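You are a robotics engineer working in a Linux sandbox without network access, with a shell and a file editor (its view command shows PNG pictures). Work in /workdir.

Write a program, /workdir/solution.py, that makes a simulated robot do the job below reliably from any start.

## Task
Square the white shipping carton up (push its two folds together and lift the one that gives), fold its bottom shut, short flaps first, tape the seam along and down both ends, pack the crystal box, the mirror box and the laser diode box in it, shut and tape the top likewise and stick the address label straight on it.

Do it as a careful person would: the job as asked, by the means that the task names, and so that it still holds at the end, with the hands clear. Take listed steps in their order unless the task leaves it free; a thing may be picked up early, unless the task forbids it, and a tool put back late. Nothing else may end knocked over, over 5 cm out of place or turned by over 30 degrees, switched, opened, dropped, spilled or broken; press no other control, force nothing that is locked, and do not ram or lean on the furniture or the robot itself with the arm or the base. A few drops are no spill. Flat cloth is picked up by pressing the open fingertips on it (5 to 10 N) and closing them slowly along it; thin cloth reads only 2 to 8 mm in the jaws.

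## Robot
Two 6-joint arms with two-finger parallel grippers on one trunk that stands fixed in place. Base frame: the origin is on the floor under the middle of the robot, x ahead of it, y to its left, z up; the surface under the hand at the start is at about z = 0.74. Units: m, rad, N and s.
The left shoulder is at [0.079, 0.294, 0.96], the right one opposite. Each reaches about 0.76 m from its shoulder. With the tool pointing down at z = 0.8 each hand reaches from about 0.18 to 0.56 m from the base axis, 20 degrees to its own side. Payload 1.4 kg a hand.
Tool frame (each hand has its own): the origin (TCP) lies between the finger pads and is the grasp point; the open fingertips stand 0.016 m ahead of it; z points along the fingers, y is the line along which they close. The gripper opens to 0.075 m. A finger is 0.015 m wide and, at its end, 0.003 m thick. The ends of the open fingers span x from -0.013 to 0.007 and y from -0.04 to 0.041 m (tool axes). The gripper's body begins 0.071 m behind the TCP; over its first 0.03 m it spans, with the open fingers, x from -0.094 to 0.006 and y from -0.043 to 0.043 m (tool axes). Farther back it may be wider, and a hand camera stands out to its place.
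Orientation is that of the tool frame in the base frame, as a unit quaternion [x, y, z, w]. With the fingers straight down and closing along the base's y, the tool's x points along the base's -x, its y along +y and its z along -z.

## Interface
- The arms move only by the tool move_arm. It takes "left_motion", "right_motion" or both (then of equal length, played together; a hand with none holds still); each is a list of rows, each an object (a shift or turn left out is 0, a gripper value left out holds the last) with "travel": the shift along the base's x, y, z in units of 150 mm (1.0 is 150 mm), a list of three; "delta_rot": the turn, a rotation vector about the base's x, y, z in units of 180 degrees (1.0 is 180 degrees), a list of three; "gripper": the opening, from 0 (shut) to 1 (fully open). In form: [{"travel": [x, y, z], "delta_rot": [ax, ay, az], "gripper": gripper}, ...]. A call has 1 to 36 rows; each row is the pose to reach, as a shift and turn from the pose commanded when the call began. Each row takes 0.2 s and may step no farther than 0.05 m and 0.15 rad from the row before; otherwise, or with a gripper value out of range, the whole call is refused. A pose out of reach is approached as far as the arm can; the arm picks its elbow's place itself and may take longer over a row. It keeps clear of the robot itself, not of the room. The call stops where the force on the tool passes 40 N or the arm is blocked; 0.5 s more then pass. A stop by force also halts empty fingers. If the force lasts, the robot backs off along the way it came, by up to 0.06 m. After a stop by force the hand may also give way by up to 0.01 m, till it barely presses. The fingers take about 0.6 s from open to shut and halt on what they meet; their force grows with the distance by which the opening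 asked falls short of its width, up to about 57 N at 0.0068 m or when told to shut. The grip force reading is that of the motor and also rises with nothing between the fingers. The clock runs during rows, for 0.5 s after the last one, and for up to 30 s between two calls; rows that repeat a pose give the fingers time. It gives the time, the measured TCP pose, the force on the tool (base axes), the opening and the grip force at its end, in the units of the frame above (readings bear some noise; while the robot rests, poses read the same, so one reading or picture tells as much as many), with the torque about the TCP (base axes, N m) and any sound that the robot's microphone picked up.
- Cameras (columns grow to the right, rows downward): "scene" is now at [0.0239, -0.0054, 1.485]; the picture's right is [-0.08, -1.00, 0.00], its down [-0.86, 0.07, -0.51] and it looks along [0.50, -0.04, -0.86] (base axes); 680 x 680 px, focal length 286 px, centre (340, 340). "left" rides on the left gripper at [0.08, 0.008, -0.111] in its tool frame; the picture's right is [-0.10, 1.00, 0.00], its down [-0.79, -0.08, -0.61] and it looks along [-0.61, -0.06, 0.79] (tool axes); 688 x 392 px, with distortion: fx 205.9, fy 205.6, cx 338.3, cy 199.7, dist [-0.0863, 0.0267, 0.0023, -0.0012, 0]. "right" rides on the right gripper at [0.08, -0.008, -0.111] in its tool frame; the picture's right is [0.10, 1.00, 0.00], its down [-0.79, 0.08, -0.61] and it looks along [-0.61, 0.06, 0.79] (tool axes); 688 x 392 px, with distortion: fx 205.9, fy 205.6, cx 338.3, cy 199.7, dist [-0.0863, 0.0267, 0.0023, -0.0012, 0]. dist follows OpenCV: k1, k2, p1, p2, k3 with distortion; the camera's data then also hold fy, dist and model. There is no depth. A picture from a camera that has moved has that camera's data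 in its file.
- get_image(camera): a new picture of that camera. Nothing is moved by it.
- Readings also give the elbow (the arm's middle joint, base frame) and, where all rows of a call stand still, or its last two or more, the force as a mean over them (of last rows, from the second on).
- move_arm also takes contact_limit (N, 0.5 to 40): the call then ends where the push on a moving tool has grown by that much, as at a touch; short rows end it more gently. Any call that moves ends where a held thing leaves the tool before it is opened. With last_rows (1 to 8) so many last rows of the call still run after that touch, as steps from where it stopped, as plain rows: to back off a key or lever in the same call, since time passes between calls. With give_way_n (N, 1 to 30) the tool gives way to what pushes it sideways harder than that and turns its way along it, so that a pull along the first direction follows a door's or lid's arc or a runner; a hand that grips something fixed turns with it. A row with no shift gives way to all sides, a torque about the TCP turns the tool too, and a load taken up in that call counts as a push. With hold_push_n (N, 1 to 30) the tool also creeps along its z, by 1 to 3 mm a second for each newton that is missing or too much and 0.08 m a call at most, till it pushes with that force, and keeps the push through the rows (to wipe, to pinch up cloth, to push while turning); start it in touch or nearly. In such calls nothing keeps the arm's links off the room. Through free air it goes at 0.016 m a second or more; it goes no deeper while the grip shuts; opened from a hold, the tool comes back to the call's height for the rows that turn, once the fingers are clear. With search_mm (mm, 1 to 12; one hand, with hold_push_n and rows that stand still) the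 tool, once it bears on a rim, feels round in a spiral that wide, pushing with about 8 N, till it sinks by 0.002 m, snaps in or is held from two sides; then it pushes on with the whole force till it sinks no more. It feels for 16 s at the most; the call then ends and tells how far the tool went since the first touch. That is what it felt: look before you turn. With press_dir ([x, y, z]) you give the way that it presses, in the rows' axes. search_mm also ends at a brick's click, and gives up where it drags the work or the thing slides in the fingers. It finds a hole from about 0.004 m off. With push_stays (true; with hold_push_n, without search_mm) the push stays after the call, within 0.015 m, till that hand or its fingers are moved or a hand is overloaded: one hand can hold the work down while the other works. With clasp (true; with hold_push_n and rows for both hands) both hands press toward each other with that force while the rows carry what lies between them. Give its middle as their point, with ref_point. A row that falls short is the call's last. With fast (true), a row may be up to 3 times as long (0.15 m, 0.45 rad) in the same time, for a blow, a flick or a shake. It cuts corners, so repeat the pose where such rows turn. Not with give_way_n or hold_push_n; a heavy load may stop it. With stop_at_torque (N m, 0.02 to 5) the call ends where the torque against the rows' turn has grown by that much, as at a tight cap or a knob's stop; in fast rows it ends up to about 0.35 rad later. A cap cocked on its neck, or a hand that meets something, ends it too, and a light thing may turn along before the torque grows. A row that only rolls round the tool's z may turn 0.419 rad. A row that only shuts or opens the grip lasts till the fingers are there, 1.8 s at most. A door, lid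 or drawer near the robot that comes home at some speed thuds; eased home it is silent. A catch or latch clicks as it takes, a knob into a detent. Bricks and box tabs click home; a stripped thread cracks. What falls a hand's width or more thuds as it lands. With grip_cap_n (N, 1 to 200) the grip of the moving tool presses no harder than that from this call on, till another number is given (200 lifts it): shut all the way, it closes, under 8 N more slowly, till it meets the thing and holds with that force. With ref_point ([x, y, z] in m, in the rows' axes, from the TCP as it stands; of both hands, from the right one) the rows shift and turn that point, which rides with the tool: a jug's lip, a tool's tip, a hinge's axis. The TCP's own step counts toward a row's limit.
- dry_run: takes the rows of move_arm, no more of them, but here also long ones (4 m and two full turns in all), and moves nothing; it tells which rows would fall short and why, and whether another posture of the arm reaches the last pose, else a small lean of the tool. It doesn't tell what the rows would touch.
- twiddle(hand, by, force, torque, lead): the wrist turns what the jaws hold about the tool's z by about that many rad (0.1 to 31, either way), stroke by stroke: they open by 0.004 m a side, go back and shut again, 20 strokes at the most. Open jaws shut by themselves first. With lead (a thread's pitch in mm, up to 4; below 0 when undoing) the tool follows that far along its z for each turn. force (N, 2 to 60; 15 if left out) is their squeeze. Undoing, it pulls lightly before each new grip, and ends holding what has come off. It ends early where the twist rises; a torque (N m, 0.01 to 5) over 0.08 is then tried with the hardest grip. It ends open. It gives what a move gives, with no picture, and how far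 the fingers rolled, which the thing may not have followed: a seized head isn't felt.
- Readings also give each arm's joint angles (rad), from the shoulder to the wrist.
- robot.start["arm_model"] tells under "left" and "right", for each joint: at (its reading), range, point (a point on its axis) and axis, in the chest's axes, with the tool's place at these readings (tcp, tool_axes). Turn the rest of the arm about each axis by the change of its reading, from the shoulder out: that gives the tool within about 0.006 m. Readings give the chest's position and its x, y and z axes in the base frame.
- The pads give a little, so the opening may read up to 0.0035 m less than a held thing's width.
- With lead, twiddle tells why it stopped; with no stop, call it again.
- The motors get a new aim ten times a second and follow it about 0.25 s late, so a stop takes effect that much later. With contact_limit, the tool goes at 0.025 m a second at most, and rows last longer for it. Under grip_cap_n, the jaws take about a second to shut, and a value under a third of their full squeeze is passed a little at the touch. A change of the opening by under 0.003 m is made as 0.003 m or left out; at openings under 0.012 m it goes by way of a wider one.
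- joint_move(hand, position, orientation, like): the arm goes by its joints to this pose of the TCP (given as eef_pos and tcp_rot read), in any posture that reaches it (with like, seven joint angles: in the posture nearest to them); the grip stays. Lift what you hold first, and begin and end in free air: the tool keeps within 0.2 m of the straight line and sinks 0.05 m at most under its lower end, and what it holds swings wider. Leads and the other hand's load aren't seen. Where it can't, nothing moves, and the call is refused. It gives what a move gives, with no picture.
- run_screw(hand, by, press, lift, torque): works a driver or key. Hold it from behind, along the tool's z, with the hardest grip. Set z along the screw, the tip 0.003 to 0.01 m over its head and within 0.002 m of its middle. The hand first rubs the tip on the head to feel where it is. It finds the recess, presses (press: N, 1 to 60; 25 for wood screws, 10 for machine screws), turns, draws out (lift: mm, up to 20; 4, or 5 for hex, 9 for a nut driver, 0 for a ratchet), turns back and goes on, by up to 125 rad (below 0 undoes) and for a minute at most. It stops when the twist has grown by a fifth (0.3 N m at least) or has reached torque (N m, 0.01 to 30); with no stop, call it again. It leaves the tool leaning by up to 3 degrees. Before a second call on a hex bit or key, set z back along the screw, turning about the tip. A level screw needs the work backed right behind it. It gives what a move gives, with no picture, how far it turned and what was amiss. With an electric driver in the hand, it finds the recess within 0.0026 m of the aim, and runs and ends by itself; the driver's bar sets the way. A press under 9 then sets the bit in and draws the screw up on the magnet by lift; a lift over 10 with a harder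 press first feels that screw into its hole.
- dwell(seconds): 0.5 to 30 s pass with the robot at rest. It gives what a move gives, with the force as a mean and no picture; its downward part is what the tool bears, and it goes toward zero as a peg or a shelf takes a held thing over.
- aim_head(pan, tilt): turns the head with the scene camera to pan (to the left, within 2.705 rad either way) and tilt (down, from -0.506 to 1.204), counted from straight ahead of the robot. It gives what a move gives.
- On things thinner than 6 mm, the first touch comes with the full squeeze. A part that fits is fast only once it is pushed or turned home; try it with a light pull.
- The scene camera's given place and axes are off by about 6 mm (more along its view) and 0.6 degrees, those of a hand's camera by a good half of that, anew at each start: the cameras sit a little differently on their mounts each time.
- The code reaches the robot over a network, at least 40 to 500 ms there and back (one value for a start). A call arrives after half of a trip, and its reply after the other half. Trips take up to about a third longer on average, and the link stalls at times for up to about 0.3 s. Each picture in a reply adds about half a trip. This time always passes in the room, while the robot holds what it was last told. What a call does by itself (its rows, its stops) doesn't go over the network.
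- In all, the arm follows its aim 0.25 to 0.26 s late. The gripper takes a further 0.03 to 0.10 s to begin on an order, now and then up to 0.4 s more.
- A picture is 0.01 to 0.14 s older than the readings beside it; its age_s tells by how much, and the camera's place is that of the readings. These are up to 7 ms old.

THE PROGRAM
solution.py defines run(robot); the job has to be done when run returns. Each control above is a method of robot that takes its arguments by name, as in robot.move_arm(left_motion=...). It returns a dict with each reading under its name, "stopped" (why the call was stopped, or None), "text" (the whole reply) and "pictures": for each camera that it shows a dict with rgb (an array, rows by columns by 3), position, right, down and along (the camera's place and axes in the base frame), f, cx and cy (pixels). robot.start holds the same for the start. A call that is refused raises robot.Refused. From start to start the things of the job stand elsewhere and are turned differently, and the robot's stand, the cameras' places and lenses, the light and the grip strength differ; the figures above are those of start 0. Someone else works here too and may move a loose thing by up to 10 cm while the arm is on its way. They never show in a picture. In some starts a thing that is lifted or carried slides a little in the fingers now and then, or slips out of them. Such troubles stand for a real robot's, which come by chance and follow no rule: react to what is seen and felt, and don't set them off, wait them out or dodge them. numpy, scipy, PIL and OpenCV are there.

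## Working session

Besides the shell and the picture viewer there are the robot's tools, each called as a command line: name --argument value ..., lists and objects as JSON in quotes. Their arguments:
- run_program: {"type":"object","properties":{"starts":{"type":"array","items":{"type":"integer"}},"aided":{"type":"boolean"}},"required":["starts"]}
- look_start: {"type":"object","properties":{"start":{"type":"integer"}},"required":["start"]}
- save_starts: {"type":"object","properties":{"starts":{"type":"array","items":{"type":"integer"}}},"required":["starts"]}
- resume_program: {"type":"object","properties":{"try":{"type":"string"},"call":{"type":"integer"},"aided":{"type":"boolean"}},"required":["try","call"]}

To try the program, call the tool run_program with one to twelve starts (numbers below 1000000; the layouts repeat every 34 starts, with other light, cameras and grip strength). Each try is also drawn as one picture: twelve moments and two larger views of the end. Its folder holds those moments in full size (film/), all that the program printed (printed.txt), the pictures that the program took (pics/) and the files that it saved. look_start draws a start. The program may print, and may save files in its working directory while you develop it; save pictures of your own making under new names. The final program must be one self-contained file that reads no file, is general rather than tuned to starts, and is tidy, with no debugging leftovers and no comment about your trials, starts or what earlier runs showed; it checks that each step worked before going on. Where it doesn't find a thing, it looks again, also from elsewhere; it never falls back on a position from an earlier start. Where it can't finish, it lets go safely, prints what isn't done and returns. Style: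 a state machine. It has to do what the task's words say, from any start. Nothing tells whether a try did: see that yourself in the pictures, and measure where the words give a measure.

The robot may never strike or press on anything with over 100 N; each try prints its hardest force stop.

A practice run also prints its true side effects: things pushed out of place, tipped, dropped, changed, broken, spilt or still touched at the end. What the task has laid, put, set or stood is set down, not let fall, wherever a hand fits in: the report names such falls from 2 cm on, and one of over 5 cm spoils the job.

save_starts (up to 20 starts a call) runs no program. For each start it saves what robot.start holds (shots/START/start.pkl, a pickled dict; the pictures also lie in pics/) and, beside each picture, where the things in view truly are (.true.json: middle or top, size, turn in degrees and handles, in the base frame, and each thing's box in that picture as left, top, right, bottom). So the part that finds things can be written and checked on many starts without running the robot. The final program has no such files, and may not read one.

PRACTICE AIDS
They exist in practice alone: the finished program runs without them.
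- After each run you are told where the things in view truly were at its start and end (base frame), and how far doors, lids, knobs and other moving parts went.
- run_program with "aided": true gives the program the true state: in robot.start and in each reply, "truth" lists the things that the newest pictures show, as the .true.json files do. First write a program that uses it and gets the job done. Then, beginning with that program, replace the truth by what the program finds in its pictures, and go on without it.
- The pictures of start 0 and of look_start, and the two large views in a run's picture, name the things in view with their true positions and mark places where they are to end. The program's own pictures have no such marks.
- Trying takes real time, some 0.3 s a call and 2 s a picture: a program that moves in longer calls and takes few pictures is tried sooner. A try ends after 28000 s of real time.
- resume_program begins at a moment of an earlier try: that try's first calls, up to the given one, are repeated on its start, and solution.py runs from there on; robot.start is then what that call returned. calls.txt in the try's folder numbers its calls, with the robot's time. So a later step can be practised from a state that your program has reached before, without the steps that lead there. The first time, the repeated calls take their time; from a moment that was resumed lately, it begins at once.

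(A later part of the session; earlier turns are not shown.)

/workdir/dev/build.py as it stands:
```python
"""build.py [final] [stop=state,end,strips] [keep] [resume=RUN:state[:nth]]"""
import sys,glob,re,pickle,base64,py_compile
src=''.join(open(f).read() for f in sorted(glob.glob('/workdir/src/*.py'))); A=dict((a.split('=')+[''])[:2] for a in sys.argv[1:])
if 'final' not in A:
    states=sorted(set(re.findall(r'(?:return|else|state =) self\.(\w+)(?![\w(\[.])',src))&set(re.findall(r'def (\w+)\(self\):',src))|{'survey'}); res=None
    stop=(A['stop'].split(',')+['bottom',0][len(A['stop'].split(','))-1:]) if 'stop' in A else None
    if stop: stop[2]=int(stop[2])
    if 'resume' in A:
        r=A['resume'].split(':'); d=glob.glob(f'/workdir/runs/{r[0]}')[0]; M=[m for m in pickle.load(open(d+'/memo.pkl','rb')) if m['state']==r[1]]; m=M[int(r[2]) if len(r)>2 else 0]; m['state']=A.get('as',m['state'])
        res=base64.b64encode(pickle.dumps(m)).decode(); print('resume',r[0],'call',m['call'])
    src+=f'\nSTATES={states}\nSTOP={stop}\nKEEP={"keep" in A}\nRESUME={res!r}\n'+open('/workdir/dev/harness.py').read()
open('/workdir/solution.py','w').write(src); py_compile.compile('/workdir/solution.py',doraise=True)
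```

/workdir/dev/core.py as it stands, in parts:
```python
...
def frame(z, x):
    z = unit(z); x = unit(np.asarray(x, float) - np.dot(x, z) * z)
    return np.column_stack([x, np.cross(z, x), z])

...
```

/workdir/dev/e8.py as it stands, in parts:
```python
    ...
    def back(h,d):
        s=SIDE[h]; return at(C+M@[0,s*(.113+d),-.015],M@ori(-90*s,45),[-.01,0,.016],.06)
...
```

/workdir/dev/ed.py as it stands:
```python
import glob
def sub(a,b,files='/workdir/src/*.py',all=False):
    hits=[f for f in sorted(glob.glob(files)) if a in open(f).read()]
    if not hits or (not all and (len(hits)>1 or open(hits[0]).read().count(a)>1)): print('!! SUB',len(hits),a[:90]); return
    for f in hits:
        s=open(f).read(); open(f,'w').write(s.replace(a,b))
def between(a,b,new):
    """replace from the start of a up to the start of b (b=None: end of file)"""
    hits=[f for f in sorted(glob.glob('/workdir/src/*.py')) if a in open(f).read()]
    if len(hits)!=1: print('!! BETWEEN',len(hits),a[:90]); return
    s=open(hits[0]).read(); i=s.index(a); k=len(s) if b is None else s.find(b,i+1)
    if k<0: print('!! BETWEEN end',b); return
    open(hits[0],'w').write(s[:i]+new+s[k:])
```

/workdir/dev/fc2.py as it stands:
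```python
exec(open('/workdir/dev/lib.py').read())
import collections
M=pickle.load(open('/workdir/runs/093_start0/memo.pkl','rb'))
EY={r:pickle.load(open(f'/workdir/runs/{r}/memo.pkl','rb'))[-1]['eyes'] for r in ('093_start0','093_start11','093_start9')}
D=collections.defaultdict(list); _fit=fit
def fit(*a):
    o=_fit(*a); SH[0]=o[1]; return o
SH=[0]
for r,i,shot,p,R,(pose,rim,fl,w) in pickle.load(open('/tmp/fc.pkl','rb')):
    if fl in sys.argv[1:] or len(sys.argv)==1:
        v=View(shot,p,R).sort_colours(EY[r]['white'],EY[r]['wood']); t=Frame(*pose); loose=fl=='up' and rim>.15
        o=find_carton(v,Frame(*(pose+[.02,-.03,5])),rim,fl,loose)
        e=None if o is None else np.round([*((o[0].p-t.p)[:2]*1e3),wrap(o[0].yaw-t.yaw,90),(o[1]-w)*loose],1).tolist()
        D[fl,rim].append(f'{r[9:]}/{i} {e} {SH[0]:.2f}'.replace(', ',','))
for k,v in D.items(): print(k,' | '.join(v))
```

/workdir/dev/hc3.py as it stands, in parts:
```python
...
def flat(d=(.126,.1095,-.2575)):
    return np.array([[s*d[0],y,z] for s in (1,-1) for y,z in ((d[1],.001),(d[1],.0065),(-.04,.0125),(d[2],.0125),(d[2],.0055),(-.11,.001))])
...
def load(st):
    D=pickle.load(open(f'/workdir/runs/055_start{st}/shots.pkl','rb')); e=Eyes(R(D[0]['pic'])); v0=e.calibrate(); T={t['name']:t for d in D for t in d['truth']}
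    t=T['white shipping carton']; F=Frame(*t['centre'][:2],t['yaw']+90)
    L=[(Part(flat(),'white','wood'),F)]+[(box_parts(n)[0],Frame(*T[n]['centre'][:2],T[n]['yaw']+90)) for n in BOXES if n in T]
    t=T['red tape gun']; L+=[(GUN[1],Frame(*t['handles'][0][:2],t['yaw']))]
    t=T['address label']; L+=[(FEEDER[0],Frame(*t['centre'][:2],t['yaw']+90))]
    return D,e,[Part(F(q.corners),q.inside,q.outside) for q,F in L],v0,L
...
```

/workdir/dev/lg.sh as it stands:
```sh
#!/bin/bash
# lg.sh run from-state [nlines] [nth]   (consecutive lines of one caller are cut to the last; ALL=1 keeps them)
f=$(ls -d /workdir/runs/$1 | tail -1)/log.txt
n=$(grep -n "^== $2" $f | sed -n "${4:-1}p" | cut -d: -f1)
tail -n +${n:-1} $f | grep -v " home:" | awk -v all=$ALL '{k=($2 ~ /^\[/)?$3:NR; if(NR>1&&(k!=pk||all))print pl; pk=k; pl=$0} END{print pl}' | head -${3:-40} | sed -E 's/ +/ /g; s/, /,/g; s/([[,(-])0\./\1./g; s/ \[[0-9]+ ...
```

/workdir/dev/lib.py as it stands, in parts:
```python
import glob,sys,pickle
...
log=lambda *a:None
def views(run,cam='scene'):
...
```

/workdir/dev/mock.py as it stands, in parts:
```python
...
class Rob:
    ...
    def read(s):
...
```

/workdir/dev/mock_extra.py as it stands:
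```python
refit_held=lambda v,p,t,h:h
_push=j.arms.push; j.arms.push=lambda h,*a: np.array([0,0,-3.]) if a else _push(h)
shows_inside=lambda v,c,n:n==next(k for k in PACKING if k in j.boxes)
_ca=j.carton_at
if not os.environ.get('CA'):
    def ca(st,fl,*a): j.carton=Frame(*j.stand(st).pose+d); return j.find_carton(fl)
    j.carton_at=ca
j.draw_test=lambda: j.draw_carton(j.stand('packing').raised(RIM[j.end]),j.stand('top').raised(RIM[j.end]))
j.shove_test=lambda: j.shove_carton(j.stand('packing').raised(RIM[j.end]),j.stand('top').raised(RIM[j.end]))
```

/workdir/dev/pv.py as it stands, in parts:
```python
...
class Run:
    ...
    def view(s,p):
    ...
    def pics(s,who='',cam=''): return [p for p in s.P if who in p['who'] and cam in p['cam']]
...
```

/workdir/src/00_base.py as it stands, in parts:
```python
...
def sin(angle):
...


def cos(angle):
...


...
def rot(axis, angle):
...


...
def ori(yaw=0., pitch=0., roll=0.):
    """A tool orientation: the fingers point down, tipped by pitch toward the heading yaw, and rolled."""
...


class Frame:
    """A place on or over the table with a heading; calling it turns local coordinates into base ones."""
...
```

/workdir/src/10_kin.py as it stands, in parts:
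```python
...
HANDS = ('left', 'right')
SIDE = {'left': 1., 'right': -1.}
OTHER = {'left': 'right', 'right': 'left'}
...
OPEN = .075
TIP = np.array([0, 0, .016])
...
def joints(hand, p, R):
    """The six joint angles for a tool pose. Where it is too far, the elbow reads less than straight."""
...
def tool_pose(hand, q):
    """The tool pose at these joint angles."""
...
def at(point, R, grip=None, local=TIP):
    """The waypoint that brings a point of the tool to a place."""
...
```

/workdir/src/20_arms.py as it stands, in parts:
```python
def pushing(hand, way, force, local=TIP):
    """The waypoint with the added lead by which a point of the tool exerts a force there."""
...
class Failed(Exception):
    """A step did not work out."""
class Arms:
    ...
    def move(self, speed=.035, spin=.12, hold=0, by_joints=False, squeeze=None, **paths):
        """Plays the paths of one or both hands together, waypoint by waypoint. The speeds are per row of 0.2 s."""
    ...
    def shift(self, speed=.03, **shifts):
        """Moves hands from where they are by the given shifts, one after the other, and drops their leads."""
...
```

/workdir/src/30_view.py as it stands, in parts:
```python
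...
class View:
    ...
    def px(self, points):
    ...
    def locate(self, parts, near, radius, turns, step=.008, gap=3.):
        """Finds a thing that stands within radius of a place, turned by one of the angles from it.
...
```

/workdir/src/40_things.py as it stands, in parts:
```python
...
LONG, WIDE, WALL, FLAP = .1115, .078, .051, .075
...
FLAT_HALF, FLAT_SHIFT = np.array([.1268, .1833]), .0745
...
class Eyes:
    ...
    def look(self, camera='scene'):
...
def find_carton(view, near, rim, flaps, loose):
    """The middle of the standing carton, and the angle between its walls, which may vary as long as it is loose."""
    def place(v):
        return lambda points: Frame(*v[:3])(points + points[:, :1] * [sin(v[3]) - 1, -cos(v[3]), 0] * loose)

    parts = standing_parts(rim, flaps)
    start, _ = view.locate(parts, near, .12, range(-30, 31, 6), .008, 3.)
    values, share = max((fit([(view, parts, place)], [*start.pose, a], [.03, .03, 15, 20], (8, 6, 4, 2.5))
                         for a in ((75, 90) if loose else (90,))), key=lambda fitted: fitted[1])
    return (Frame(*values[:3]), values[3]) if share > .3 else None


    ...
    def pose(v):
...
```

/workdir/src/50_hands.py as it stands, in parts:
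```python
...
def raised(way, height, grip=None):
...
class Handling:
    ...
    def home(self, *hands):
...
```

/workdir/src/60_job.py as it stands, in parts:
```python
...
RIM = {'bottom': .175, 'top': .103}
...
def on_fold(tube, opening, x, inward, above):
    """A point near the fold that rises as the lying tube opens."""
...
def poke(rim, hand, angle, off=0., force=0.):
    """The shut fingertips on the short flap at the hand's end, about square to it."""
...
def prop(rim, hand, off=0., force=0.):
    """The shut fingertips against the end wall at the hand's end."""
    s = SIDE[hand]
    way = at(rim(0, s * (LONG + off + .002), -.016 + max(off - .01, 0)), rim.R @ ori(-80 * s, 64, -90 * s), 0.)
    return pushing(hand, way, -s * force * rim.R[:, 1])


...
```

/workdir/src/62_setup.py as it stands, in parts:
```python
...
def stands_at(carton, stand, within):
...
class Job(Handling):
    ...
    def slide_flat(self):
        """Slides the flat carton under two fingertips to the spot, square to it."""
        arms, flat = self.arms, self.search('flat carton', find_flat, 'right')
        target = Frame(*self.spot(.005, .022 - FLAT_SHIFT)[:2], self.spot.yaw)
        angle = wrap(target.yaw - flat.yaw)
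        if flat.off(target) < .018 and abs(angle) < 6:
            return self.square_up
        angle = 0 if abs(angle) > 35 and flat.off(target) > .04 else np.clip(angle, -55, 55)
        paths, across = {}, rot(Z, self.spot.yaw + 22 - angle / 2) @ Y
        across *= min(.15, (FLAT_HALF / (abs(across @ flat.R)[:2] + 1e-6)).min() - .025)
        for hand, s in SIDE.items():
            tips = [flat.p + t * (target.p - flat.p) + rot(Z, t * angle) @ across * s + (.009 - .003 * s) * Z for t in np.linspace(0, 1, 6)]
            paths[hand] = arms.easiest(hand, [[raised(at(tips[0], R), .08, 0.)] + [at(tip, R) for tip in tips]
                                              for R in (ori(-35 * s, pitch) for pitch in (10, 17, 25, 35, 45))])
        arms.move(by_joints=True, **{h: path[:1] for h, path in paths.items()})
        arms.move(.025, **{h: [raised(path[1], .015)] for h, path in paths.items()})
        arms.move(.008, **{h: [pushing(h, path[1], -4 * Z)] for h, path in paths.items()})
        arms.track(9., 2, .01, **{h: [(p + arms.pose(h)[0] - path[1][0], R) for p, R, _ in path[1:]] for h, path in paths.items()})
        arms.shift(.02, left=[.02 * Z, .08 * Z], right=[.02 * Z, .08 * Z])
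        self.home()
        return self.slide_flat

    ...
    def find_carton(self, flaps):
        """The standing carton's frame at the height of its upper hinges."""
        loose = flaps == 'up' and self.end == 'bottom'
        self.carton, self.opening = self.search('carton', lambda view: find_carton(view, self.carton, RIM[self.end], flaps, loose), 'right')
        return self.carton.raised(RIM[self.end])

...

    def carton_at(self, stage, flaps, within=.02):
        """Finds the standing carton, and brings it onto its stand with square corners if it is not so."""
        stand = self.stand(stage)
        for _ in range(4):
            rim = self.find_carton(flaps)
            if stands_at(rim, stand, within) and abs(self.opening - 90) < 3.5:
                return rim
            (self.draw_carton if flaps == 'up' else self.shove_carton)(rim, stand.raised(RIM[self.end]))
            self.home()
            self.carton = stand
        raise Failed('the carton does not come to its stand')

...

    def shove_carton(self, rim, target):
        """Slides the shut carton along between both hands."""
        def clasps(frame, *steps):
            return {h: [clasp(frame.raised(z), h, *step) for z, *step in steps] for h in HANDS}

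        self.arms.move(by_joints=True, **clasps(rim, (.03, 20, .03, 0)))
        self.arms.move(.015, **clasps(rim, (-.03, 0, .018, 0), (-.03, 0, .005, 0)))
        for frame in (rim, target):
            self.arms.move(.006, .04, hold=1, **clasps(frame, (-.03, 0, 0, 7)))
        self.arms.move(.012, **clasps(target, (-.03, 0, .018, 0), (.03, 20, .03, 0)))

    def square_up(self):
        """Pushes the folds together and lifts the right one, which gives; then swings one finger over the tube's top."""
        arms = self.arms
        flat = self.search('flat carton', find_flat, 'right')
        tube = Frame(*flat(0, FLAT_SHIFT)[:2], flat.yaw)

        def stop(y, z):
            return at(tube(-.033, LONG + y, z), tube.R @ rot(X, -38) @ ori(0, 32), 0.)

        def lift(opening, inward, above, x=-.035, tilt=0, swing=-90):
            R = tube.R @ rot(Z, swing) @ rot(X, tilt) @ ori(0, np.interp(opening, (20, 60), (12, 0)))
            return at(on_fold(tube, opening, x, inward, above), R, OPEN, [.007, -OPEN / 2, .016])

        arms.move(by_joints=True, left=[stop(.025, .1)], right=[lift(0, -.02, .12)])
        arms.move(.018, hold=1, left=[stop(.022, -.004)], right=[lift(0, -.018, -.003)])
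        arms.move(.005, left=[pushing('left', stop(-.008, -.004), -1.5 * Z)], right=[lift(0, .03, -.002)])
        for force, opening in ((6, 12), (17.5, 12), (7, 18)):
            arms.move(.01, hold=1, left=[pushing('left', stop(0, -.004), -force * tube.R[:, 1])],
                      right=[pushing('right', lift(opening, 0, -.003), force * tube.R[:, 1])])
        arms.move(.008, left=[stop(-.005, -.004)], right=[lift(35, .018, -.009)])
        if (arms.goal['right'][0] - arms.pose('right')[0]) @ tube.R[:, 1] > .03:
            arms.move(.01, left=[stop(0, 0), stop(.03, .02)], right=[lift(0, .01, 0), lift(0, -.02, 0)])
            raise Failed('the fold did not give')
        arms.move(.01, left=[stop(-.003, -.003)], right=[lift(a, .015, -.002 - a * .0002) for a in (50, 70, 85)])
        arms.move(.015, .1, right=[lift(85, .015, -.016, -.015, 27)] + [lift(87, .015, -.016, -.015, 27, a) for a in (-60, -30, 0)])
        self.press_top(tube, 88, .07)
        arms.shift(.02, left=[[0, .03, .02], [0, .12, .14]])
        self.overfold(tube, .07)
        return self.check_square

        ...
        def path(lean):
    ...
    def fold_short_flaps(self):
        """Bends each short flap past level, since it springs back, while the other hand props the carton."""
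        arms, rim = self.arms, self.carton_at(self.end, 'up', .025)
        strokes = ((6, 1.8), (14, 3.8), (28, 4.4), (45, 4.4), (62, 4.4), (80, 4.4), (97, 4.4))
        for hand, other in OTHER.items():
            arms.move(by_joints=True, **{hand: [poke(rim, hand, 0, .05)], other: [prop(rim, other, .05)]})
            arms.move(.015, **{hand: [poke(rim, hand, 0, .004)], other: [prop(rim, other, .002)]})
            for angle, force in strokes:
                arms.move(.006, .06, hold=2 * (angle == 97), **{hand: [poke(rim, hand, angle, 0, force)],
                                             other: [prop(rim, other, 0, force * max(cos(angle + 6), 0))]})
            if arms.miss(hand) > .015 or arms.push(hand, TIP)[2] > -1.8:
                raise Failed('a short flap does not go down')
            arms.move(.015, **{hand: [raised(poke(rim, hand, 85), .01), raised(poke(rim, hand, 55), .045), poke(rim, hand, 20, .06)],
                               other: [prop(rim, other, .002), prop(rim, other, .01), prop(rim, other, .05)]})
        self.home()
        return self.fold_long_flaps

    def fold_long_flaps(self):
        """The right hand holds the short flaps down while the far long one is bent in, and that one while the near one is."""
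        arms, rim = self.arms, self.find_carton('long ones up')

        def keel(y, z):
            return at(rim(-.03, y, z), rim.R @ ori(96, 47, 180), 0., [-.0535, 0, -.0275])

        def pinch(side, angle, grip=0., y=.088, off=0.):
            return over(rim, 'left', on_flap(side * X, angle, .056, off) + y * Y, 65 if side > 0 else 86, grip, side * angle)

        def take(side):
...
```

```bash
cd /workdir; for d in runs/094*; do echo "$d $(grep -B4 '? refine' $d/log.txt | grep '? refine\|? find_gun\|? find_box' | sed -E 's/.*\? ([a-z_]+)[^(]*\(([^)]*)\).*/\1 \2/' | awk '{split($2,a,","); if($1=="refine")printf "%s[%.0f %.0f %.0f] ", substr(n,6,1), (a[1]-x)*1e3,(a[2]-y)*1e3,a[3]-w; x=a[1];y=a[2];w=a[3];n=$1}')"; grep -o "{'left.*" $d/log.txt; done; python3 - <<'E'
exec(open('/workdir/dev/lib.py').read())
ims=[]
for r in ('094_start9','094_start21'):
    P=pickle.load(open(f'/workdir/runs/{r}/pics.pkl','rb'))
    ims.append(np.hstack([cv2.resize(p['pic']['rgb'],None,fx=.55,fy=.55) for p in P if p['cam']=='right'][:5]))
cv2.imwrite('/tmp/a.png',np.vstack(ims)[...,::-1])
E
```

```text
runs/094_start18 b[-1 1 -2] g[2 -4 1] g[-3 -5 -1] g[-2 -3 -0] b[-2 11 1] b[-1 5 -4] b[-3 2 -1] g[-3 -3 -0] g[-3 -3 -0] g[-3 -3 -1] g[-6 -9 0] 
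{'left': [0.6, 1.5, -2.1, -4.5, -0.3, -0.2, -28.9, -0.4, 1.2], 'right': [-0.7, -0.1, 1.5, 0.7, -0.9, -3.1, 8.3, 10.8, 1.8]}
runs/094_start21 g[1 0 1] 
{'left': [0.6, 1.7, -1.9, 2.0, 0.3, -1.9, -1.5, -1.2, -1.5], 'right': [-0.7, -1.7, 1.3, 3.2, 2.3, -0.1, 19.1, -1.3, -10.3]}
runs/094_start31 g[-2 -1 1] 
{'left': [0.4, 2.3, -1.3, 2.2, -0.9, -4.2, 6.4, 5.1, 4.7], 'right': [-0.3, -1.2, 2.5, 0.7, 1.5, 0.0, 15.5, -1.7, -3.0]}
runs/094_start4 b[-3 -5 1] b[0 0 -0] g[3 -5 1] g[1 -3 -0] g[0 -3 -0] b[-1 1 -0] b[1 1 2] b[-1 1 1] g[0 -3 -0] g[0 -3 -0] g[0 -4 0] g[-2 -4 -0] 
{'left': [0.2, 1.5, -0.2, -0.4, -1.1, 3.8, 1.0, 0.9, 6.8], 'right': [-0.1, -0.4, 1.2, -0.2, -0.8, 0.1, 5.7, 1.5, -1.0]}
runs/094_start7 g[10 1 1] g[1 -5 -1] g[1 -3 -0] b[4 3 -1] 
{'left': [0.8, 2.2, -2.0, 1.1, -1.0, -1.1, -1.7, 0.5, 0.9], 'right': [0.5, -1.3, 2.4, 1.4, -1.8, -1.6, 19.5, 1.1, -1.1]}
runs/094_start9 g[1 -1 1] 
{'left': [0.4, 1.0, -1.2, 2.0, 1.5, -1.5, 0.9, -5.0, -4.4], 'right': [-0.2, -0.9, 4.0, 1.8, 1.2, -1.2, 29.4, -0.7, 4.1]}
```

View /tmp/a.png

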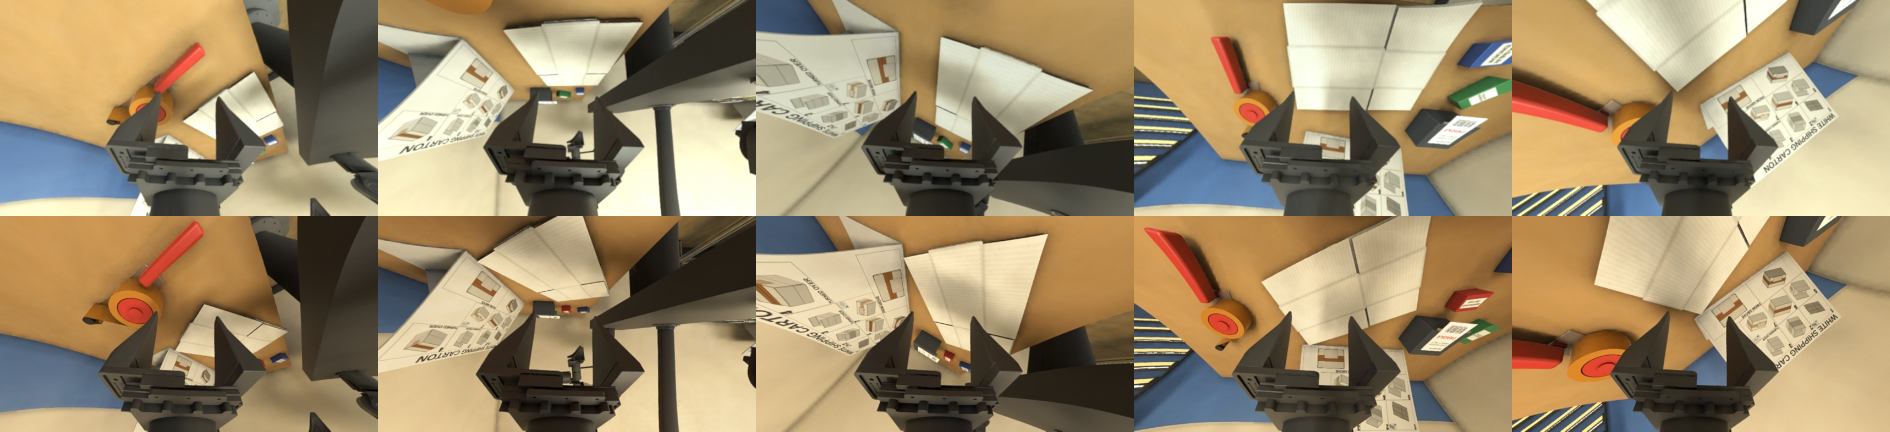

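```bash
cd /workdir; cat > src/68_exp.py <<'E'

    def exp(self):
        arms, rim = self.arms, self.find_carton('up')
        for hand, other in OTHER.items():
            for off in (.05, .015):
                arms.move(by_joints=True, hold=2, **{hand: [poke(rim, hand, 0, off)], other: [prop(rim, other, off)]})
                [self.eyes.look(c) for c in ('scene', 'left', 'right')]
            arms.move(**{hand: [poke(rim, hand, 0, .05)], other: [prop(rim, other, .05)]})
        self.home()
E
python3 dev/build.py keep resume=094_start9:fold_short_flaps:1 as=exp
```

```text
resume 094_start9 call 132
```

resume_program --try "094_start9" --call 132 --aided true

```text
start 9: the program ran to its end; ended at 274 s after 20 calls; force stops 0; side effects: none; picture: runs/095_start9/film.png
truly, at the start (base frame, m): white shipping carton middle [0.322, 0.006, 0.742], turned -84.0 degrees; crystal box middle [0.35, 0.255, 0.757], turned -124.0 degrees; white shipping carton inside top [0.277, 0.002, 0.818], turned -84.0 degrees; mirror box middle [0.541, 0.343, 0.757], turned -179.0 degrees; laser diode box middle [0.259, 0.192, 0.755], turned 9.0 degrees; address label middle [0.448, 0.225, 0.815], turned -89.0 degrees; white shipping carton left bottom flap middle [0.234, 0.033, 0.748], turned to 0.0 degrees (shut 90.0, open 0.0); white shipping carton left wall middle [0.318, 0.041, 0.748], turned to 2.0 degrees (shut 90.0, open 0.0); white shipping carton front bottom flap middle [0.233, -0.002, 0.742], turned to 0.0 degrees (shut 90.0, open 0.0); white shipping carton left top flap middle [0.403, 0.049, 0.748], turned to 0.0 degrees (shut 90.0, open 0.0); white shipping carton front top flap middle [0.41, 0.015, 0.742], turned to 0.0 degrees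 (shut 90.0, open 0.0); white shipping carton back wall middle [0.336, -0.143, 0.751], turned to 178.0 degrees (shut 90.0, open 0.0); white shipping carton back bottom flap middle [0.248, -0.152, 0.751], turned to 0.0 degrees (shut 90.0, open 0.0); white shipping carton back top flap middle [0.425, -0.134, 0.751], turned to 0.0 degrees (shut 90.0, open 0.0); label feeder middle [0.474, 0.225, 0.777], turned -89.0 degrees; leaflet middle [0.702, -0.011, 0.873], turned -98.0 degrees
truly, at the end (base frame, m): white shipping carton middle [0.327, -0.086, 0.866], turned -90.0 degrees; crystal box middle [0.35, 0.255, 0.757], turned -124.0 degrees; white shipping carton inside top [0.404, -0.087, 0.911], turned -90.0 degrees; mirror box middle [0.541, 0.343, 0.757], turned -179.0 degrees; laser diode box middle [0.259, 0.192, 0.755], turned 9.0 degrees; address label middle [0.448, 0.225, 0.815], turned -89.0 degrees; red tape gun middle [0.387, -0.546, 0.769], turned -111.0 degrees; white shipping carton left bottom flap middle [0.404, 0.022, 0.951], turned to -0.4 degrees (shut 90.0, open 0.0); label feeder middle [0.474, 0.225, 0.777], turned -89.0 degrees; white shipping carton right bottom flap middle [0.403, -0.202, 0.951], turned to -0.0 degrees (shut 90.0, open 0.0); white shipping carton left wall middle [0.404, 0.022, 0.866], turned to 87.2 degrees (shut 90.0, open 0.0); white shipping carton right wall middle [0.404, -0.202, 0.866], turned to 87.2 degrees (shut 90.0, open 0.0); white shipping carton left top flap middle [0.404, 0.022, 0.782], turned to -0.0 degrees (shut 90.0, open 0.0); white shipping carton right top flap middle [0.403, -0.202, 0.782], turned to 0.1 degrees (shut 90.0, open 0.0); white shipping carton front bottom flap middle [0.327, -0.086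, 0.955], turned to -0.8 degrees (shut 90.0, open 0.0)
truly, parts that move: white shipping carton left bottom flap turns from 90 (shut) to 0 (open) degrees: 0 at the start, -0.4 to 0.4 on the way, -0.4 at the end; white shipping carton left wall turns from 90 (shut) to 0 (open) degrees: 2 at the start, 2 to 135 on the way, 87.2 at the end; white shipping carton front bottom flap turns from 90 (shut) to 0 (open) degrees: 0 at the start, -8.3 to 1.1 on the way, -0.8 at the end; white shipping carton left top flap turns from 90 (shut) to 0 (open) degrees: 0 at the start, 0 to 0 on the way, -0 at the end; white shipping carton front top flap turns from 90 (shut) to 0 (open) degrees: 0 at the start, -0.7 to 4 on the way, 0.1 at the end; white shipping carton back wall turns from 90 (shut) to 0 (open) degrees: 178 at the start, 45 to 178 on the way, 92.8 at the end; white shipping carton back bottom flap turns from 90 (shut) to 0 (open) degrees: 0 at the start, -22 to 11.2 on the way, 1.5 at the end; white shipping carton back top flap turns from 90 (shut) to 0 (open) degrees: 0 at the start, 0 to 0.4 on the way, 0.4 at the end
The job is at its end.
```

```bash
cd /workdir; cat > /tmp/e.py <<'E'
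exec(open('/workdir/dev/lib.py').read())
run=sys.argv[1]
C=Frame(.4035,-.088,0); ims=[]
def tube():
    P=[]
    for s in (1,-1):
        for z in (.175-.004,.245): P+=[[x,s*.1115+x*cos(87.2)*-1,z] for x in np.linspace(-.072,.072,13)]
        for x in (-.076,.076): P+=[[x,s*.1115+x*cos(87.2)*-1,z] for z in np.linspace(0,.245,16)]
    return C(np.array(P))
sc=list(views(run))[1:]
M=pickle.load(open(glob.glob(f'/workdir/runs/{run}')[0]+'/memo.pkl','rb'))[-1]
row=[]
for h in HANDS:
    for i,v,p in list(views(run,h))[1::2]:
        im=v.rgb.astype(np.uint8).copy()
        for q in v.px(tube()):
            if abs(q).max()<2000: cv2.circle(im,tuple(q.round().astype(int)),1,(255,0,0),-1)
        cv2.circle(im,tuple(v.px(p['tool'][0]+p['tool'][1]@TIP).round().astype(int)),2,(0,255,0),-1)
        row.append(im[:300,140:540])
for i,v,p in sc[1::2]:
    c=v.px(C(0,0,.2)).astype(int); S=4; o=c-[100,37]
    im=cv2.resize(v.rgb[o[1]:o[1]+75,o[0]:o[0]+200].astype(np.uint8),None,fx=S,fy=S,interpolation=cv2.INTER_CUBIC)
    for h in HANDS:
        rd=np.array(p['read'][h+'_eef_pos']),Rotation.from_quat(p['read'][h+'_tcp_rot']).as_matrix(); e=M['arms']['error'][h]
        a,b=tool_pose(h,joints(h,*rd)+e[:6]); a=a+e[6:]
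        for l in ([.006,0,.016],[-.01,0,.016],[-.042,0,-.02],[.006,0,-.02]): cv2.circle(im,tuple(((v.px(a+b@l)-o+.5)*S).astype(int)),2,(0,255,0),-1)
    ims.append(im)
cv2.imwrite('/tmp/a.png',np.vstack([np.hstack(row),np.hstack(ims)])[...,::-1])
E
python3 /tmp/e.py 095_start9
```

```text
Traceback (most recent call last):
  File "/tmp/e.py", line 10, in <module>
    sc=list(views(run))[1:]
       ~~~~^^^^^^^^^^^^
  File "<string>", line 5, in views
FileNotFoundError: [Errno 2] No such file or directory: '/workdir/runs/095_start9/memo.pkl'
```

View /tmp/a.png

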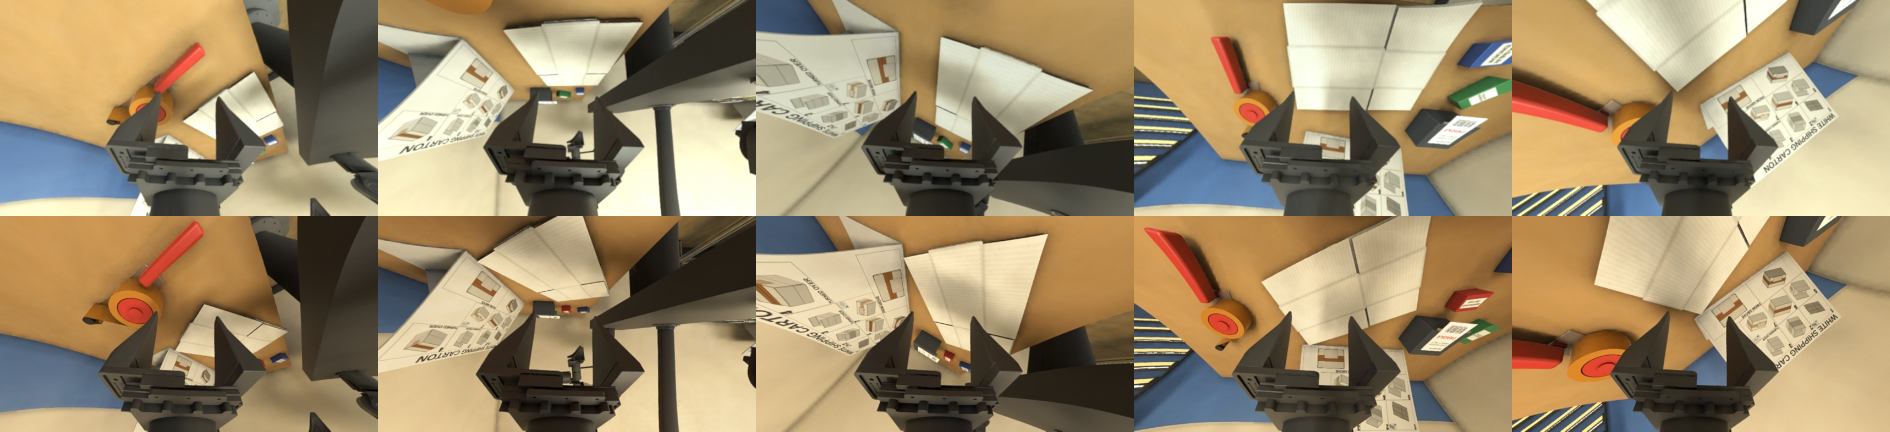

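```bash
cd /workdir; cp runs/094_start9/memo.pkl runs/095_start9/; python3 /tmp/e.py 095_start9
```

```text
(no output)
```

View /tmp/a.png

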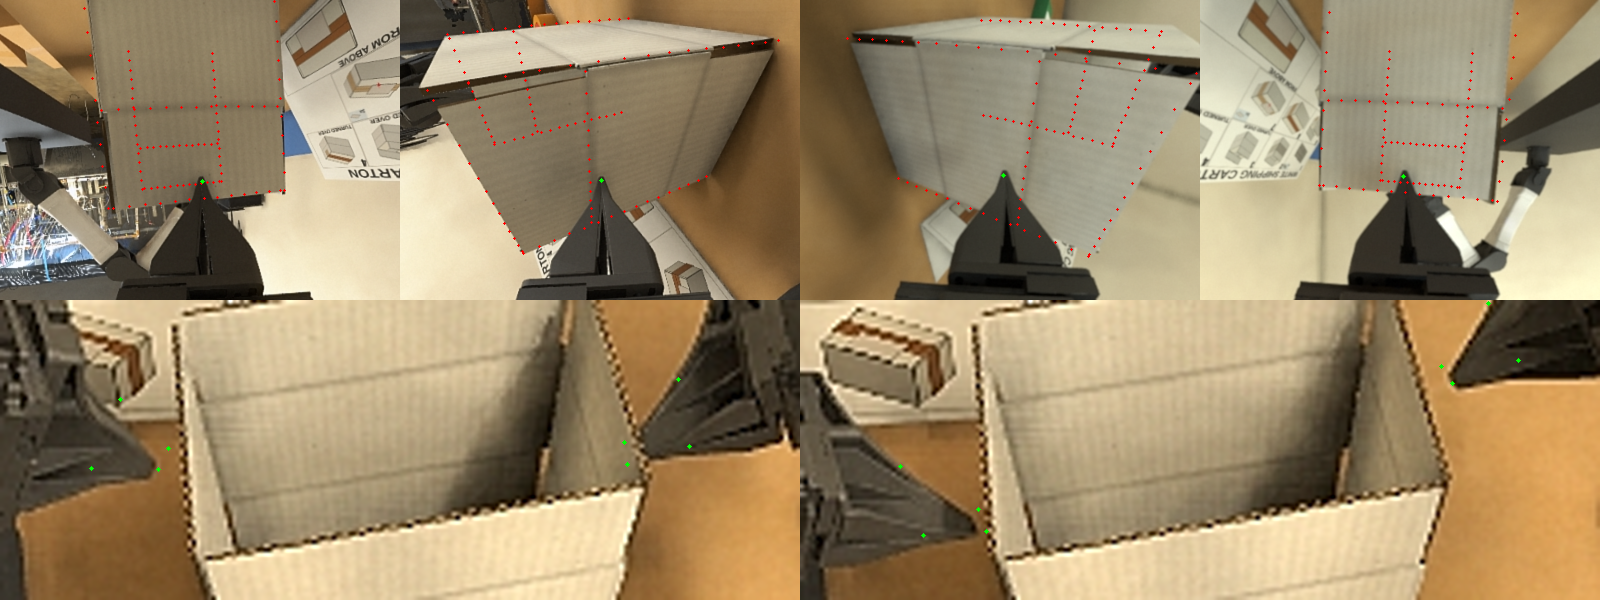

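```bash
cd /workdir; rm src/68_exp.py; for d in runs/093* runs/094*; do echo "$(basename $d): $(awk '/^== square_up/{on=1} /^== fold_long/{on=0} on && /overfold|^== |draw_carton:111[78]|stand_up:/' $d/log.txt | sed -E 's/^== ([a-z_]{9}).* w([0-9]+).*/\1=\2/; s/.*\] ([a-z])[a-z_]+:.* w([0-9]+).*/\1\2/' | grep -v "^ " | uniq | head -28 | tr '\n' ' ')"; done
```

```text
093_start0: square_up=2 o135 o93 o92 h92 check_squ=92 == stand_up bottom call 95 t 159 | C[0.421, -0.079, 0.742] y-91 t0 rz0.819 w92 s92 s90 s86 h86 check_sta=86 fold_shor=86 == true_up bottom call 107 t 184 | C[0.34, -0.073, 0.866] y-91 t90 w86 fold_shor=90 
093_start11: square_up=2 o135 o93 o92 h92 check_squ=92 == stand_up bottom call 124 t 208 | C[0.422, -0.072, 0.742] y-91 t0 w92 s92 s90 s88 s89 s85 h85 check_sta=85 fold_shor=85 == true_up bottom call 136 t 234 | C[0.336, -0.072, 0.866] y-91 t90 w85 fold_shor=91 
093_start18: square_up=2 check_squ=2 slide_fla=2 square_up=2 check_squ=2 slide_fla=2 square_up=2 check_squ=2 slide_fla=2 square_up=2 check_squ=2 
093_start4: square_up=2 check_squ=2 slide_fla=2 square_up=2 o2 h2 check_squ=2 slide_fla=2 square_up=2 o2 h2 check_squ=2 slide_fla=2 square_up=2 o2 h2 check_squ=2 
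093_start7: square_up=2 o2 h2 check_squ=2 slide_fla=2 square_up=2 o2 h2 check_squ=2 slide_fla=2 square_up=2 o2 h2 check_squ=2 slide_fla=2 square_up=2 o2 h2 check_squ=2 slide_fla=2 
093_start9: square_up=2 o135 o92 h92 check_squ=92 == stand_up bottom call 81 t 143 | C[0.322, 0.006, 0.742] y-84 t0 rz0.819 w92 s92 s90 s83 s87 s81 h81 check_sta=81 fold_shor=81 == true_up bottom call 93 t 168 | C[0.329, -0.075, 0.866] y-90 t90 w81 fold_shor=89 
094_start18: square_up=2 o135 o92 h92 check_squ=92 == stand_up bottom call 123 t 220 | C[0.409, -0.089, 0.742] y-84 t0 w92 s92 s89 s86 s88 s92 s91 h91 check_sta=91 fold_shor=91 
094_start21: square_up=2 o135 o92 h92 check_squ=92 == stand_up bottom call 81 t 143 | C[0.335, -0.019, 0.742] y-62 t0 rz0.819 w92 s92 s90 s87 s88 s84 h84 check_sta=84 fold_shor=84 d87 fold_shor=62 
094_start31: square_up=2 check_squ=2 slide_fla=2 square_up=2 check_squ=2 slide_fla=2 square_up=2 check_squ=2 slide_fla=2 square_up=2 check_squ=2 slide_fla=2 
094_start4: square_up=2 o135 o92 h92 check_squ=92 == stand_up bottom call 109 t 198 | C[0.421, -0.078, 0.742] y-95 t0 rz0.819 w92 frb=4 s92 s89 s84 s88 s86 h86 check_sta=86 fold_shor=86 d91 
094_start7: square_up=2 check_squ=2 slide_fla=2 square_up=2 o135 o92 h92 check_squ=92 == stand_up bottom call 95 t 187 | C[0.418, -0.065, 0.742] y-89 t0 rz0.819 w92 s92 s91 s88 s90 s80 h80 check_sta=80 fold_shor=80 d86 d88 d92 
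094_start9: square_up=2 o135 o92 h92 check_squ=92 == stand_up bottom call 81 t 144 | C[0.414, -0.073, 0.742] y-90 t0 rz0.819 w92 s92 s91 s84 s87 s83 h83 check_sta=83 fold_shor=83 d82 d84 d87 fold_shor=87 d89 
```

```bash
cd /workdir; ALL=1 dev/lg.sh 094_start7 'square_up' 9;  ALL=1 dev/lg.sh 094_start7 'square_up' 11 2; ALL=1 dev/lg.sh 094_start31 'square_up' 9; ALL=1 dev/lg.sh 094_start9 'square_up' 10;  ALL=1 dev/lg.sh 094_start21 'square_up' 10
```

```text
== square_up bottom call 62 t 105 | C[.411,-.086,.742] y-89 rz0.744 w2
 ? find_flat (.412,-.160,1.1) T(.411,-.086,1.0)
 64 :1145 l e[1,1,1] F[1,-1,-1] g0 r e[-1,0,1] F[0,0,-1] g75 | C[.411,-.086,.742] y-89 rz0.744 w2
 65 :1146 l e[-1,2,2] F[2,-3,-4] g0 r e[2,0,3] F[0,0,-2] g75 | C[.411,-.086,.742] y-89 rz0.744 w2
 66 :1147 l e[0,0,0] F[0,0,0] g0 r e[0,0,0] F[0,0,0] g75 stopped in row 11 (left hand): the force on the tool passed its limit at 40 N (the readings are from after the st
!! square_up Failed('the arm was stopped (stopped in row 11 (left hand): the force on the tool passed its limit at 40 N (the readings are from after the stop); the comman
 67 :850 r e[0,1,0] F[0,0,0] g75 | C[.413,-.082,.742] y-89 rz0.744 w2
 68 :853 r e[0,1,0] F[0,0,0] g75 | C[.413,-.082,.742] y-89 rz0.744 w2
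 69 :855 r e[-1,3,-3] F[0,0,2] g75 | C[.414,-.082,.742] y-90 rz0.744 w2
== square_up bottom call 76 t 129 | C[.414,-.082,.742] y-90 rz0.744 w2
 ? find_flat (.414,-.156,.9) T(.414,-.082,.0)
 78 :1145 l e[-1,4,-3] F[0,-1,0] g0 r e[0,4,1] F[0,-1,0] g75 | C[.414,-.082,.742] y-90 rz0.744 w2
 79 :1146 l e[-2,3,0] F[2,-3,-3] g0 r e[1,5,3] F[0,-1,-2] g75 | C[.414,-.082,.742] y-90 rz0.744 w2
 80 :1147 l e[0,17,0] F[7,-12,-15] g0 r e[3,-17,2] F[0,3,-1] g75 | C[.415,-.069,.742] y-90 rz0.744 w2
 81 :1149 l e[-2,4,2] F[4,-12,-6] g0 r e[1,9,-2] F[0,5,1] g75 | C[.412,-.073,.75] y-89 t4 rz0.766 w2
 82 :1149 l e[-4,-1,4] F[3,-23,-5] g0 r e[8,18,8] a8 F[0,16,-3] g75 | C[.414,-.072,.744] y-87 t2 rz0.764 w16
 83 :1149 l e[-3,1,2] F[2,-11,-4] g0 r e[3,10,0] a5 F[0,6,1] g75 | C[.413,-.075,.742] y-89 t1 rz0.767 w19
 84 :1151 l e[0,6,0] F[3,-5,-5] g0 r e[2,-20,-3] F[0,3,1] g75 | C[.414,-.077,.746] y-90 t2 rz0.786 w27
 85 :1155 l e[1,5,0] F[1,-3,-3] g0 r e[1,-5,-1] F[0,1,0] g75 m18 | C[.414,-.078,.743] y-90 t1 rz0.819 w89
 86 :1156 r e[1,-3,-2] F[0,1,0] g75 | C[.418,-.077,.748] y-88 t3 rz0.83 w88
== square_up bottom call 62 t 91 | C[.417,-.084,.742] y-90 rz0.744 w2
 ? find_flat (.416,-.157,.4) T(.417,-.084,.0)
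 64 :1145 l e[2,1,2] F[0,-1,-1] g0 r e[-1,0,1] F[0,0,-1] g75 | C[.417,-.084,.742] y-90 rz0.744 w2
 65 :1146 l e[3,1,9] F[5,-7,-9] g0 r e[3,0,2] F[0,0,-1] g75 | C[.417,-.084,.742] y-90 rz0.744 w2
 66 :1147 l e[8,27,4] a5 F[12,-19,-24] g0 r e[1,-7,-1] F[0,1,1] g75 | C[.418,-.061,.742] y-90 rz0.744 w2
 67 :1149 l e[1,2,6] F[4,-12,-7] g0 r e[-3,8,0] F[0,5,0] g75 | C[.41,-.078,.751] y-89 t5 rz0.744 w2
 68 :1149 l e[0,0,0] F[0,0,0] g0 r e[0,0,0] F[0,0,0] g75 stopped in row 10 (left hand): the force on the tool passed its limit at 40 N (the readings are from after the st
!! square_up Failed('the arm was stopped (stopped in row 10 (left hand): the force on the tool passed its limit at 40 N (the readings are from after the stop); the comman
 69 :850 r e[0,9,1] F[0,-1,0] g75 | C[.409,-.083,.743] y-90 t1 rz0.744 w2
== square_up bottom call 62 t 90 | C[.412,-.085,.742] y-91 rz0.744 w2
 ? find_flat (.411,-.157,-.0) T(.412,-.085,-1.0)
 64 :1145 l e[5,-1,3] F[-1,1,1] g0 r e[-1,0,1] F[0,0,-1] g75 | C[.412,-.085,.742] y-91 rz0.744 w2
 65 :1146 l e[0,0,2] F[1,-1,-2] g0 r e[1,-1,2] F[0,0,-2] g75 | C[.412,-.085,.742] y-91 rz0.744 w2
 66 :1147 l e[3,15,1] F[5,-11,-13] g0 r e[4,-16,2] F[0,3,-1] g75 | C[.414,-.073,.742] y-91 rz0.744 w2
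 67 :1149 l e[-3,-2,3] F[2,-8,-3] g0 r e[2,7,0] F[0,5,0] g75 | C[.409,-.081,.751] y-90 t4 rz0.768 w2
 68 :1149 l e[-10,-8,4] a5 F[1,-19,-1] g0 r e[9,16,10] a8 F[0,17,-5] g75 | C[.407,-.082,.742] y-88 rz0.764 w17
 69 :1149 l e[-7,-6,2] F[1,-8,-1] g0 r e[5,8,1] F[0,6,0] g75 | C[.407,-.084,.742] y-89 rz0.767 w20
 70 :1151 l e[-1,3,1] F[2,-4,-4] g0 r e[1,-22,-4] a5 F[0,4,2] g75 | C[.409,-.083,.747] y-91 t3 rz0.787 w25
 71 :1155 l e[0,2,0] F[1,-2,-2] g0 r e[2,-9,3] F[0,2,-2] g75 m17 | C[.409,-.084,.743] y-92 t1 rz0.819 w88
== square_up bottom call 62 t 90 | C[.335,-.019,.742] y-62 rz0.744 w2
 ? find_flat (.413,-.159,1.5) T(.335,-.019,28.0)
 64 :1145 l e[1,3,0] F[0,-1,-1] g0 r e[-2,-1,0] F[0,0,0] g75 | C[.335,-.019,.742] y-62 rz0.744 w2
 65 :1146 l e[-2,1,1] F[2,-2,-3] g0 r e[0,0,1] F[0,0,0] g75 | C[.335,-.019,.742] y-62 rz0.744 w2
 66 :1147 l e[0,22,0] F[10,-17,-21] g0 r e[1,-10,-1] F[0,2,1] g75 | C[.335,-.019,.742] y-62 rz0.744 w2
 67 :1149 l e[-1,0,3] F[2,-10,-4] g0 r e[-3,8,-1] F[0,5,0] g75 | C[.335,-.019,.742] y-62 rz0.769 w2
 68 :1149 l e[-6,-7,4] a5 F[2,-20,-2] g0 r e[7,17,10] a8 F[0,16,-4] g75 | C[.335,-.019,.742] y-62 rz0.766 w18
 69 :1149 l e[-7,-5,2] F[2,-8,-2] g0 r e[2,9,0] F[0,6,0] g75 | C[.335,-.019,.742] y-62 rz0.768 w20
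 70 :1151 l e[-2,4,1] F[3,-5,-5] g0 r e[1,-21,-3] F[0,3,1] g75 | C[.335,-.019,.742] y-62 rz0.791 w22
 71 :1155 l e[-1,3,-1] F[1,-2,-2] g0 r e[-1,-9,1] F[0,2,-1] g75 | C[.335,-.019,.742] y-62 rz0.818 w87
```

```bash
cd /workdir; python3 - <<'E'
import sys; sys.path.insert(0,'dev')
from ed import *
between("        tube = Frame(*flat(0, FLAT_SHIFT)[:2], flat.yaw)\n","        arms.move(.015, .1, right=[lift(85","""        tube = Frame(*flat(0, FLAT_SHIFT + .012)[:2], flat.yaw)

        def stop(z, force=0.):
            way = at(tube(-.033, LONG - .004, z), tube.R @ rot(X, -38) @ ori(0, 32), 0.)
            return pushing('left', way, tube.R @ [0, -force, -1])

        def lift(opening, inward, above, x=-.035, tilt=0, swing=-90):
            R = tube.R @ rot(Z, swing) @ rot(X, tilt) @ ori(0, np.interp(opening, (20, 60), (12, 0)))
            return at(on_fold(tube, opening, x, inward, above), R, OPEN, [.007, -OPEN / 2, .016])

        arms.move(by_joints=True, left=[stop(.1)], right=[lift(0, -.032, .12)])
        arms.move(.018, left=[stop(.015)], right=[lift(0, -.03, .015)])
        arms.move(.006, hold=1, left=[stop(-.004)], right=[lift(0, -.03, -.003)])
        floor = arms.pose('left')[0][2] - stop(0)[0][2]
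        arms.move(.005, left=[stop(floor)], right=[lift(0, .018, -.002)])
        for force, opening in ((6, 12), (17.5, 12), (7, 18)):
            arms.move(.01, hold=1, left=[stop(floor, force)], right=[pushing('right', lift(opening, 0, -.003), force * tube.R[:, 1])])
        arms.move(.008, left=[stop(floor, 2)], right=[lift(35, .018, -.009)])
        if (arms.goal['right'][0] - arms.pose('right')[0]) @ tube.R[:, 1] > .03:
            arms.move(.01, left=[stop(floor)], right=[lift(0, .01, 0), lift(0, -.02, 0)])
            raise Failed('the fold did not give')
        arms.move(.01, left=[stop(floor, 1)], right=[lift(a, .015, -.002 - a * .0002) for a in (50, 70, 85)])
""")
sub("arms.shift(.02, left=[[0, .03, .02], [0, .12, .14]])","arms.shift(.02, left=[[0, .015, .035], [-.02, .1, .15]])")
sub("self.spot(.005, .022 - FLAT_SHIFT)","self.spot(.005, .008 - FLAT_SHIFT)")
between("    def carton_at(self","    def shove_carton",'''    def carton_at(self, stage, flaps, within=.025):
        """Finds the standing carton, and brings it onto its stand with square corners if it is not so.

        While it is loose, it bears a push along its length only if it is opened a little past square.
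        """
        stand = self.stand(stage)
        for attempt in range(4):
            rim = self.find_carton(flaps)
            least = 91 - 2 * attempt if stage == 'bottom' and flaps == 'up' else 84
            if stands_at(rim, stand, within * (1 + attempt / 2)) and least < self.opening < 98:
                return rim
            (self.shove_carton if flaps == 'shut' else self.draw_carton)(rim, stand.raised(RIM[self.end]))
            self.home()
            self.carton = stand
        raise Failed('the carton does not come to its stand')

    def draw_carton(self, rim, target):
        """Pinches both long flaps and draws the carton along by them; a loose one is drawn past square, since it springs back."""
        apart, opening = np.clip(.03 + .0015 * (rim.yaw - target.yaw), .03, .085), 96 if self.end == 'bottom' else 90

        def pinches(frame, opening, x, z, pitch, grip):
            return {h: [(frame(x - s * WIDE * sin(opening), s * (WIDE * cos(opening) + apart), z), frame.R @ ori(0, pitch, 90 * s) @ rot(Y, -25), grip)]
                    for h, s in SIDE.items()}

        arms = self.arms
        arms.move(by_joints=True, **pinches(rim, self.opening, -.008, .12, 18, .06))
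        arms.move(.015, **pinches(rim, self.opening, -.005, .06, 11, .06))
        arms.move(hold=1, **pinches(rim, self.opening, -.005, .06, 11, .02))
        arms.move(hold=4, squeeze=20, **pinches(rim, self.opening, -.005, .06, 11, 0.))
        arms.move(.006, .04, hold=2, **pinches(target, opening, -.002, .06, 11, 0.))
        arms.move(hold=3, squeeze=200, **pinches(target, opening, -.002, .06, 11, .05))
        arms.move(.02, **pinches(target, opening, -.008, .12, 18, .05))

''')
sub("self.carton_at(self.end, 'up', .025)","self.carton_at(self.end, 'up')")
sub("arms, rim = self.arms, self.find_carton('long ones up')","arms, rim = self.arms, self.carton_at(self.end, 'long ones up', .03)")
sub("loose = flaps == 'up' and self.end == 'bottom'","loose = flaps.endswith('up') and self.end == 'bottom'")
sub("for a in ((75, 90) if loose else (90,))","for a in ((60, 75, 90) if loose else (90,))")
sub("start, _ = view.locate(parts, near, .12, range(-30, 31, 6), .008, 3.)","start, _ = view.locate(parts, near, .13, range(-42, 43, 6), .008, 3.)")
sub("""    way = at(rim(0, s * (LONG + off + .002), -.016""","""    way = at(rim(-.004 * s, s * (LONG + off + .002), -.016""")
E
sed -i "s/loose=fl=='up' and rim>.15/loose=fl.endswith('up') and rim>.15/" dev/fc2.py; python3 dev/fc2.py 'long ones up' | cut -c1-400
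for L in ".425,.205,13"; do SET="j.label=Frame($L)" python3 dev/mock.py square_up bottom .005 .008 0| sed -n '2,9p'; done; python3 dev/mock.py draw_test top
```

```text
('long ones up', 0.175) 0/37 [1.3,1.3,-0.4,0.1] 0.61 | 0/38 [1.2,1.3,-0.4,0.1] 0.61 | 11/41 [-0.0,1.3,0.2,-0.4] 0.81 | 9/33 [-0.3,2.6,-0.1,0.3] 0.64 | 9/34 [-0.3,2.6,-0.2,0.3] 0.66 | 9/36 [-0.5,2.7,0.0,0.0] 0.68 | 9/38 [-0.3,2.6,-0.1,0.2] 0.66 | 9/39 [-0.3,2.7,-0.1,0.2] 0.68 | 9/41 [-0.2,2.7,-0.2,0.3] 0.65 | 9/43 [-0.4,2.7,-0.2,0.3] 0.66 | 9/44 [-0.3,2.7,-0.2,0.2] 0.65 | 9/46 [-0.3,2.7,-0.2,0.3] 0
('long ones up', 0.103) 0/90 [0.3,2.7,-0.6,0.0] 0.89 | 11/98 [-1.8,2.6,0.2,0.0] 0.90
square_up:1154 l[35,99,99,10,17] r[36,99,99,15,99] 
square_up:1155 l[36,99,99,-8,9] r[42,99,99,-2,99] 
square_up:1157 l[36,99,99,-8,9] r[34,99,99,-2,99] 
square_up:1159 l[36,99,99,-8,9] r[35,99,99,5,99] 
square_up:1160 l[36,99,99,-8,9] r[32,99,99,48,99] 
square_up:1164 l[36,99,99,-8,9] r[19,99,99,83,99] 
square_up:1167 l[29,99,99,9,13] 
home:800 l[10,99,99,99,72]pi+ r[12,99,99,99,99] 
margin, carton(min,end), table, feeder
```

```bash
cd /workdir; python3 dev/build.py keep
```

```text
(no output)
```

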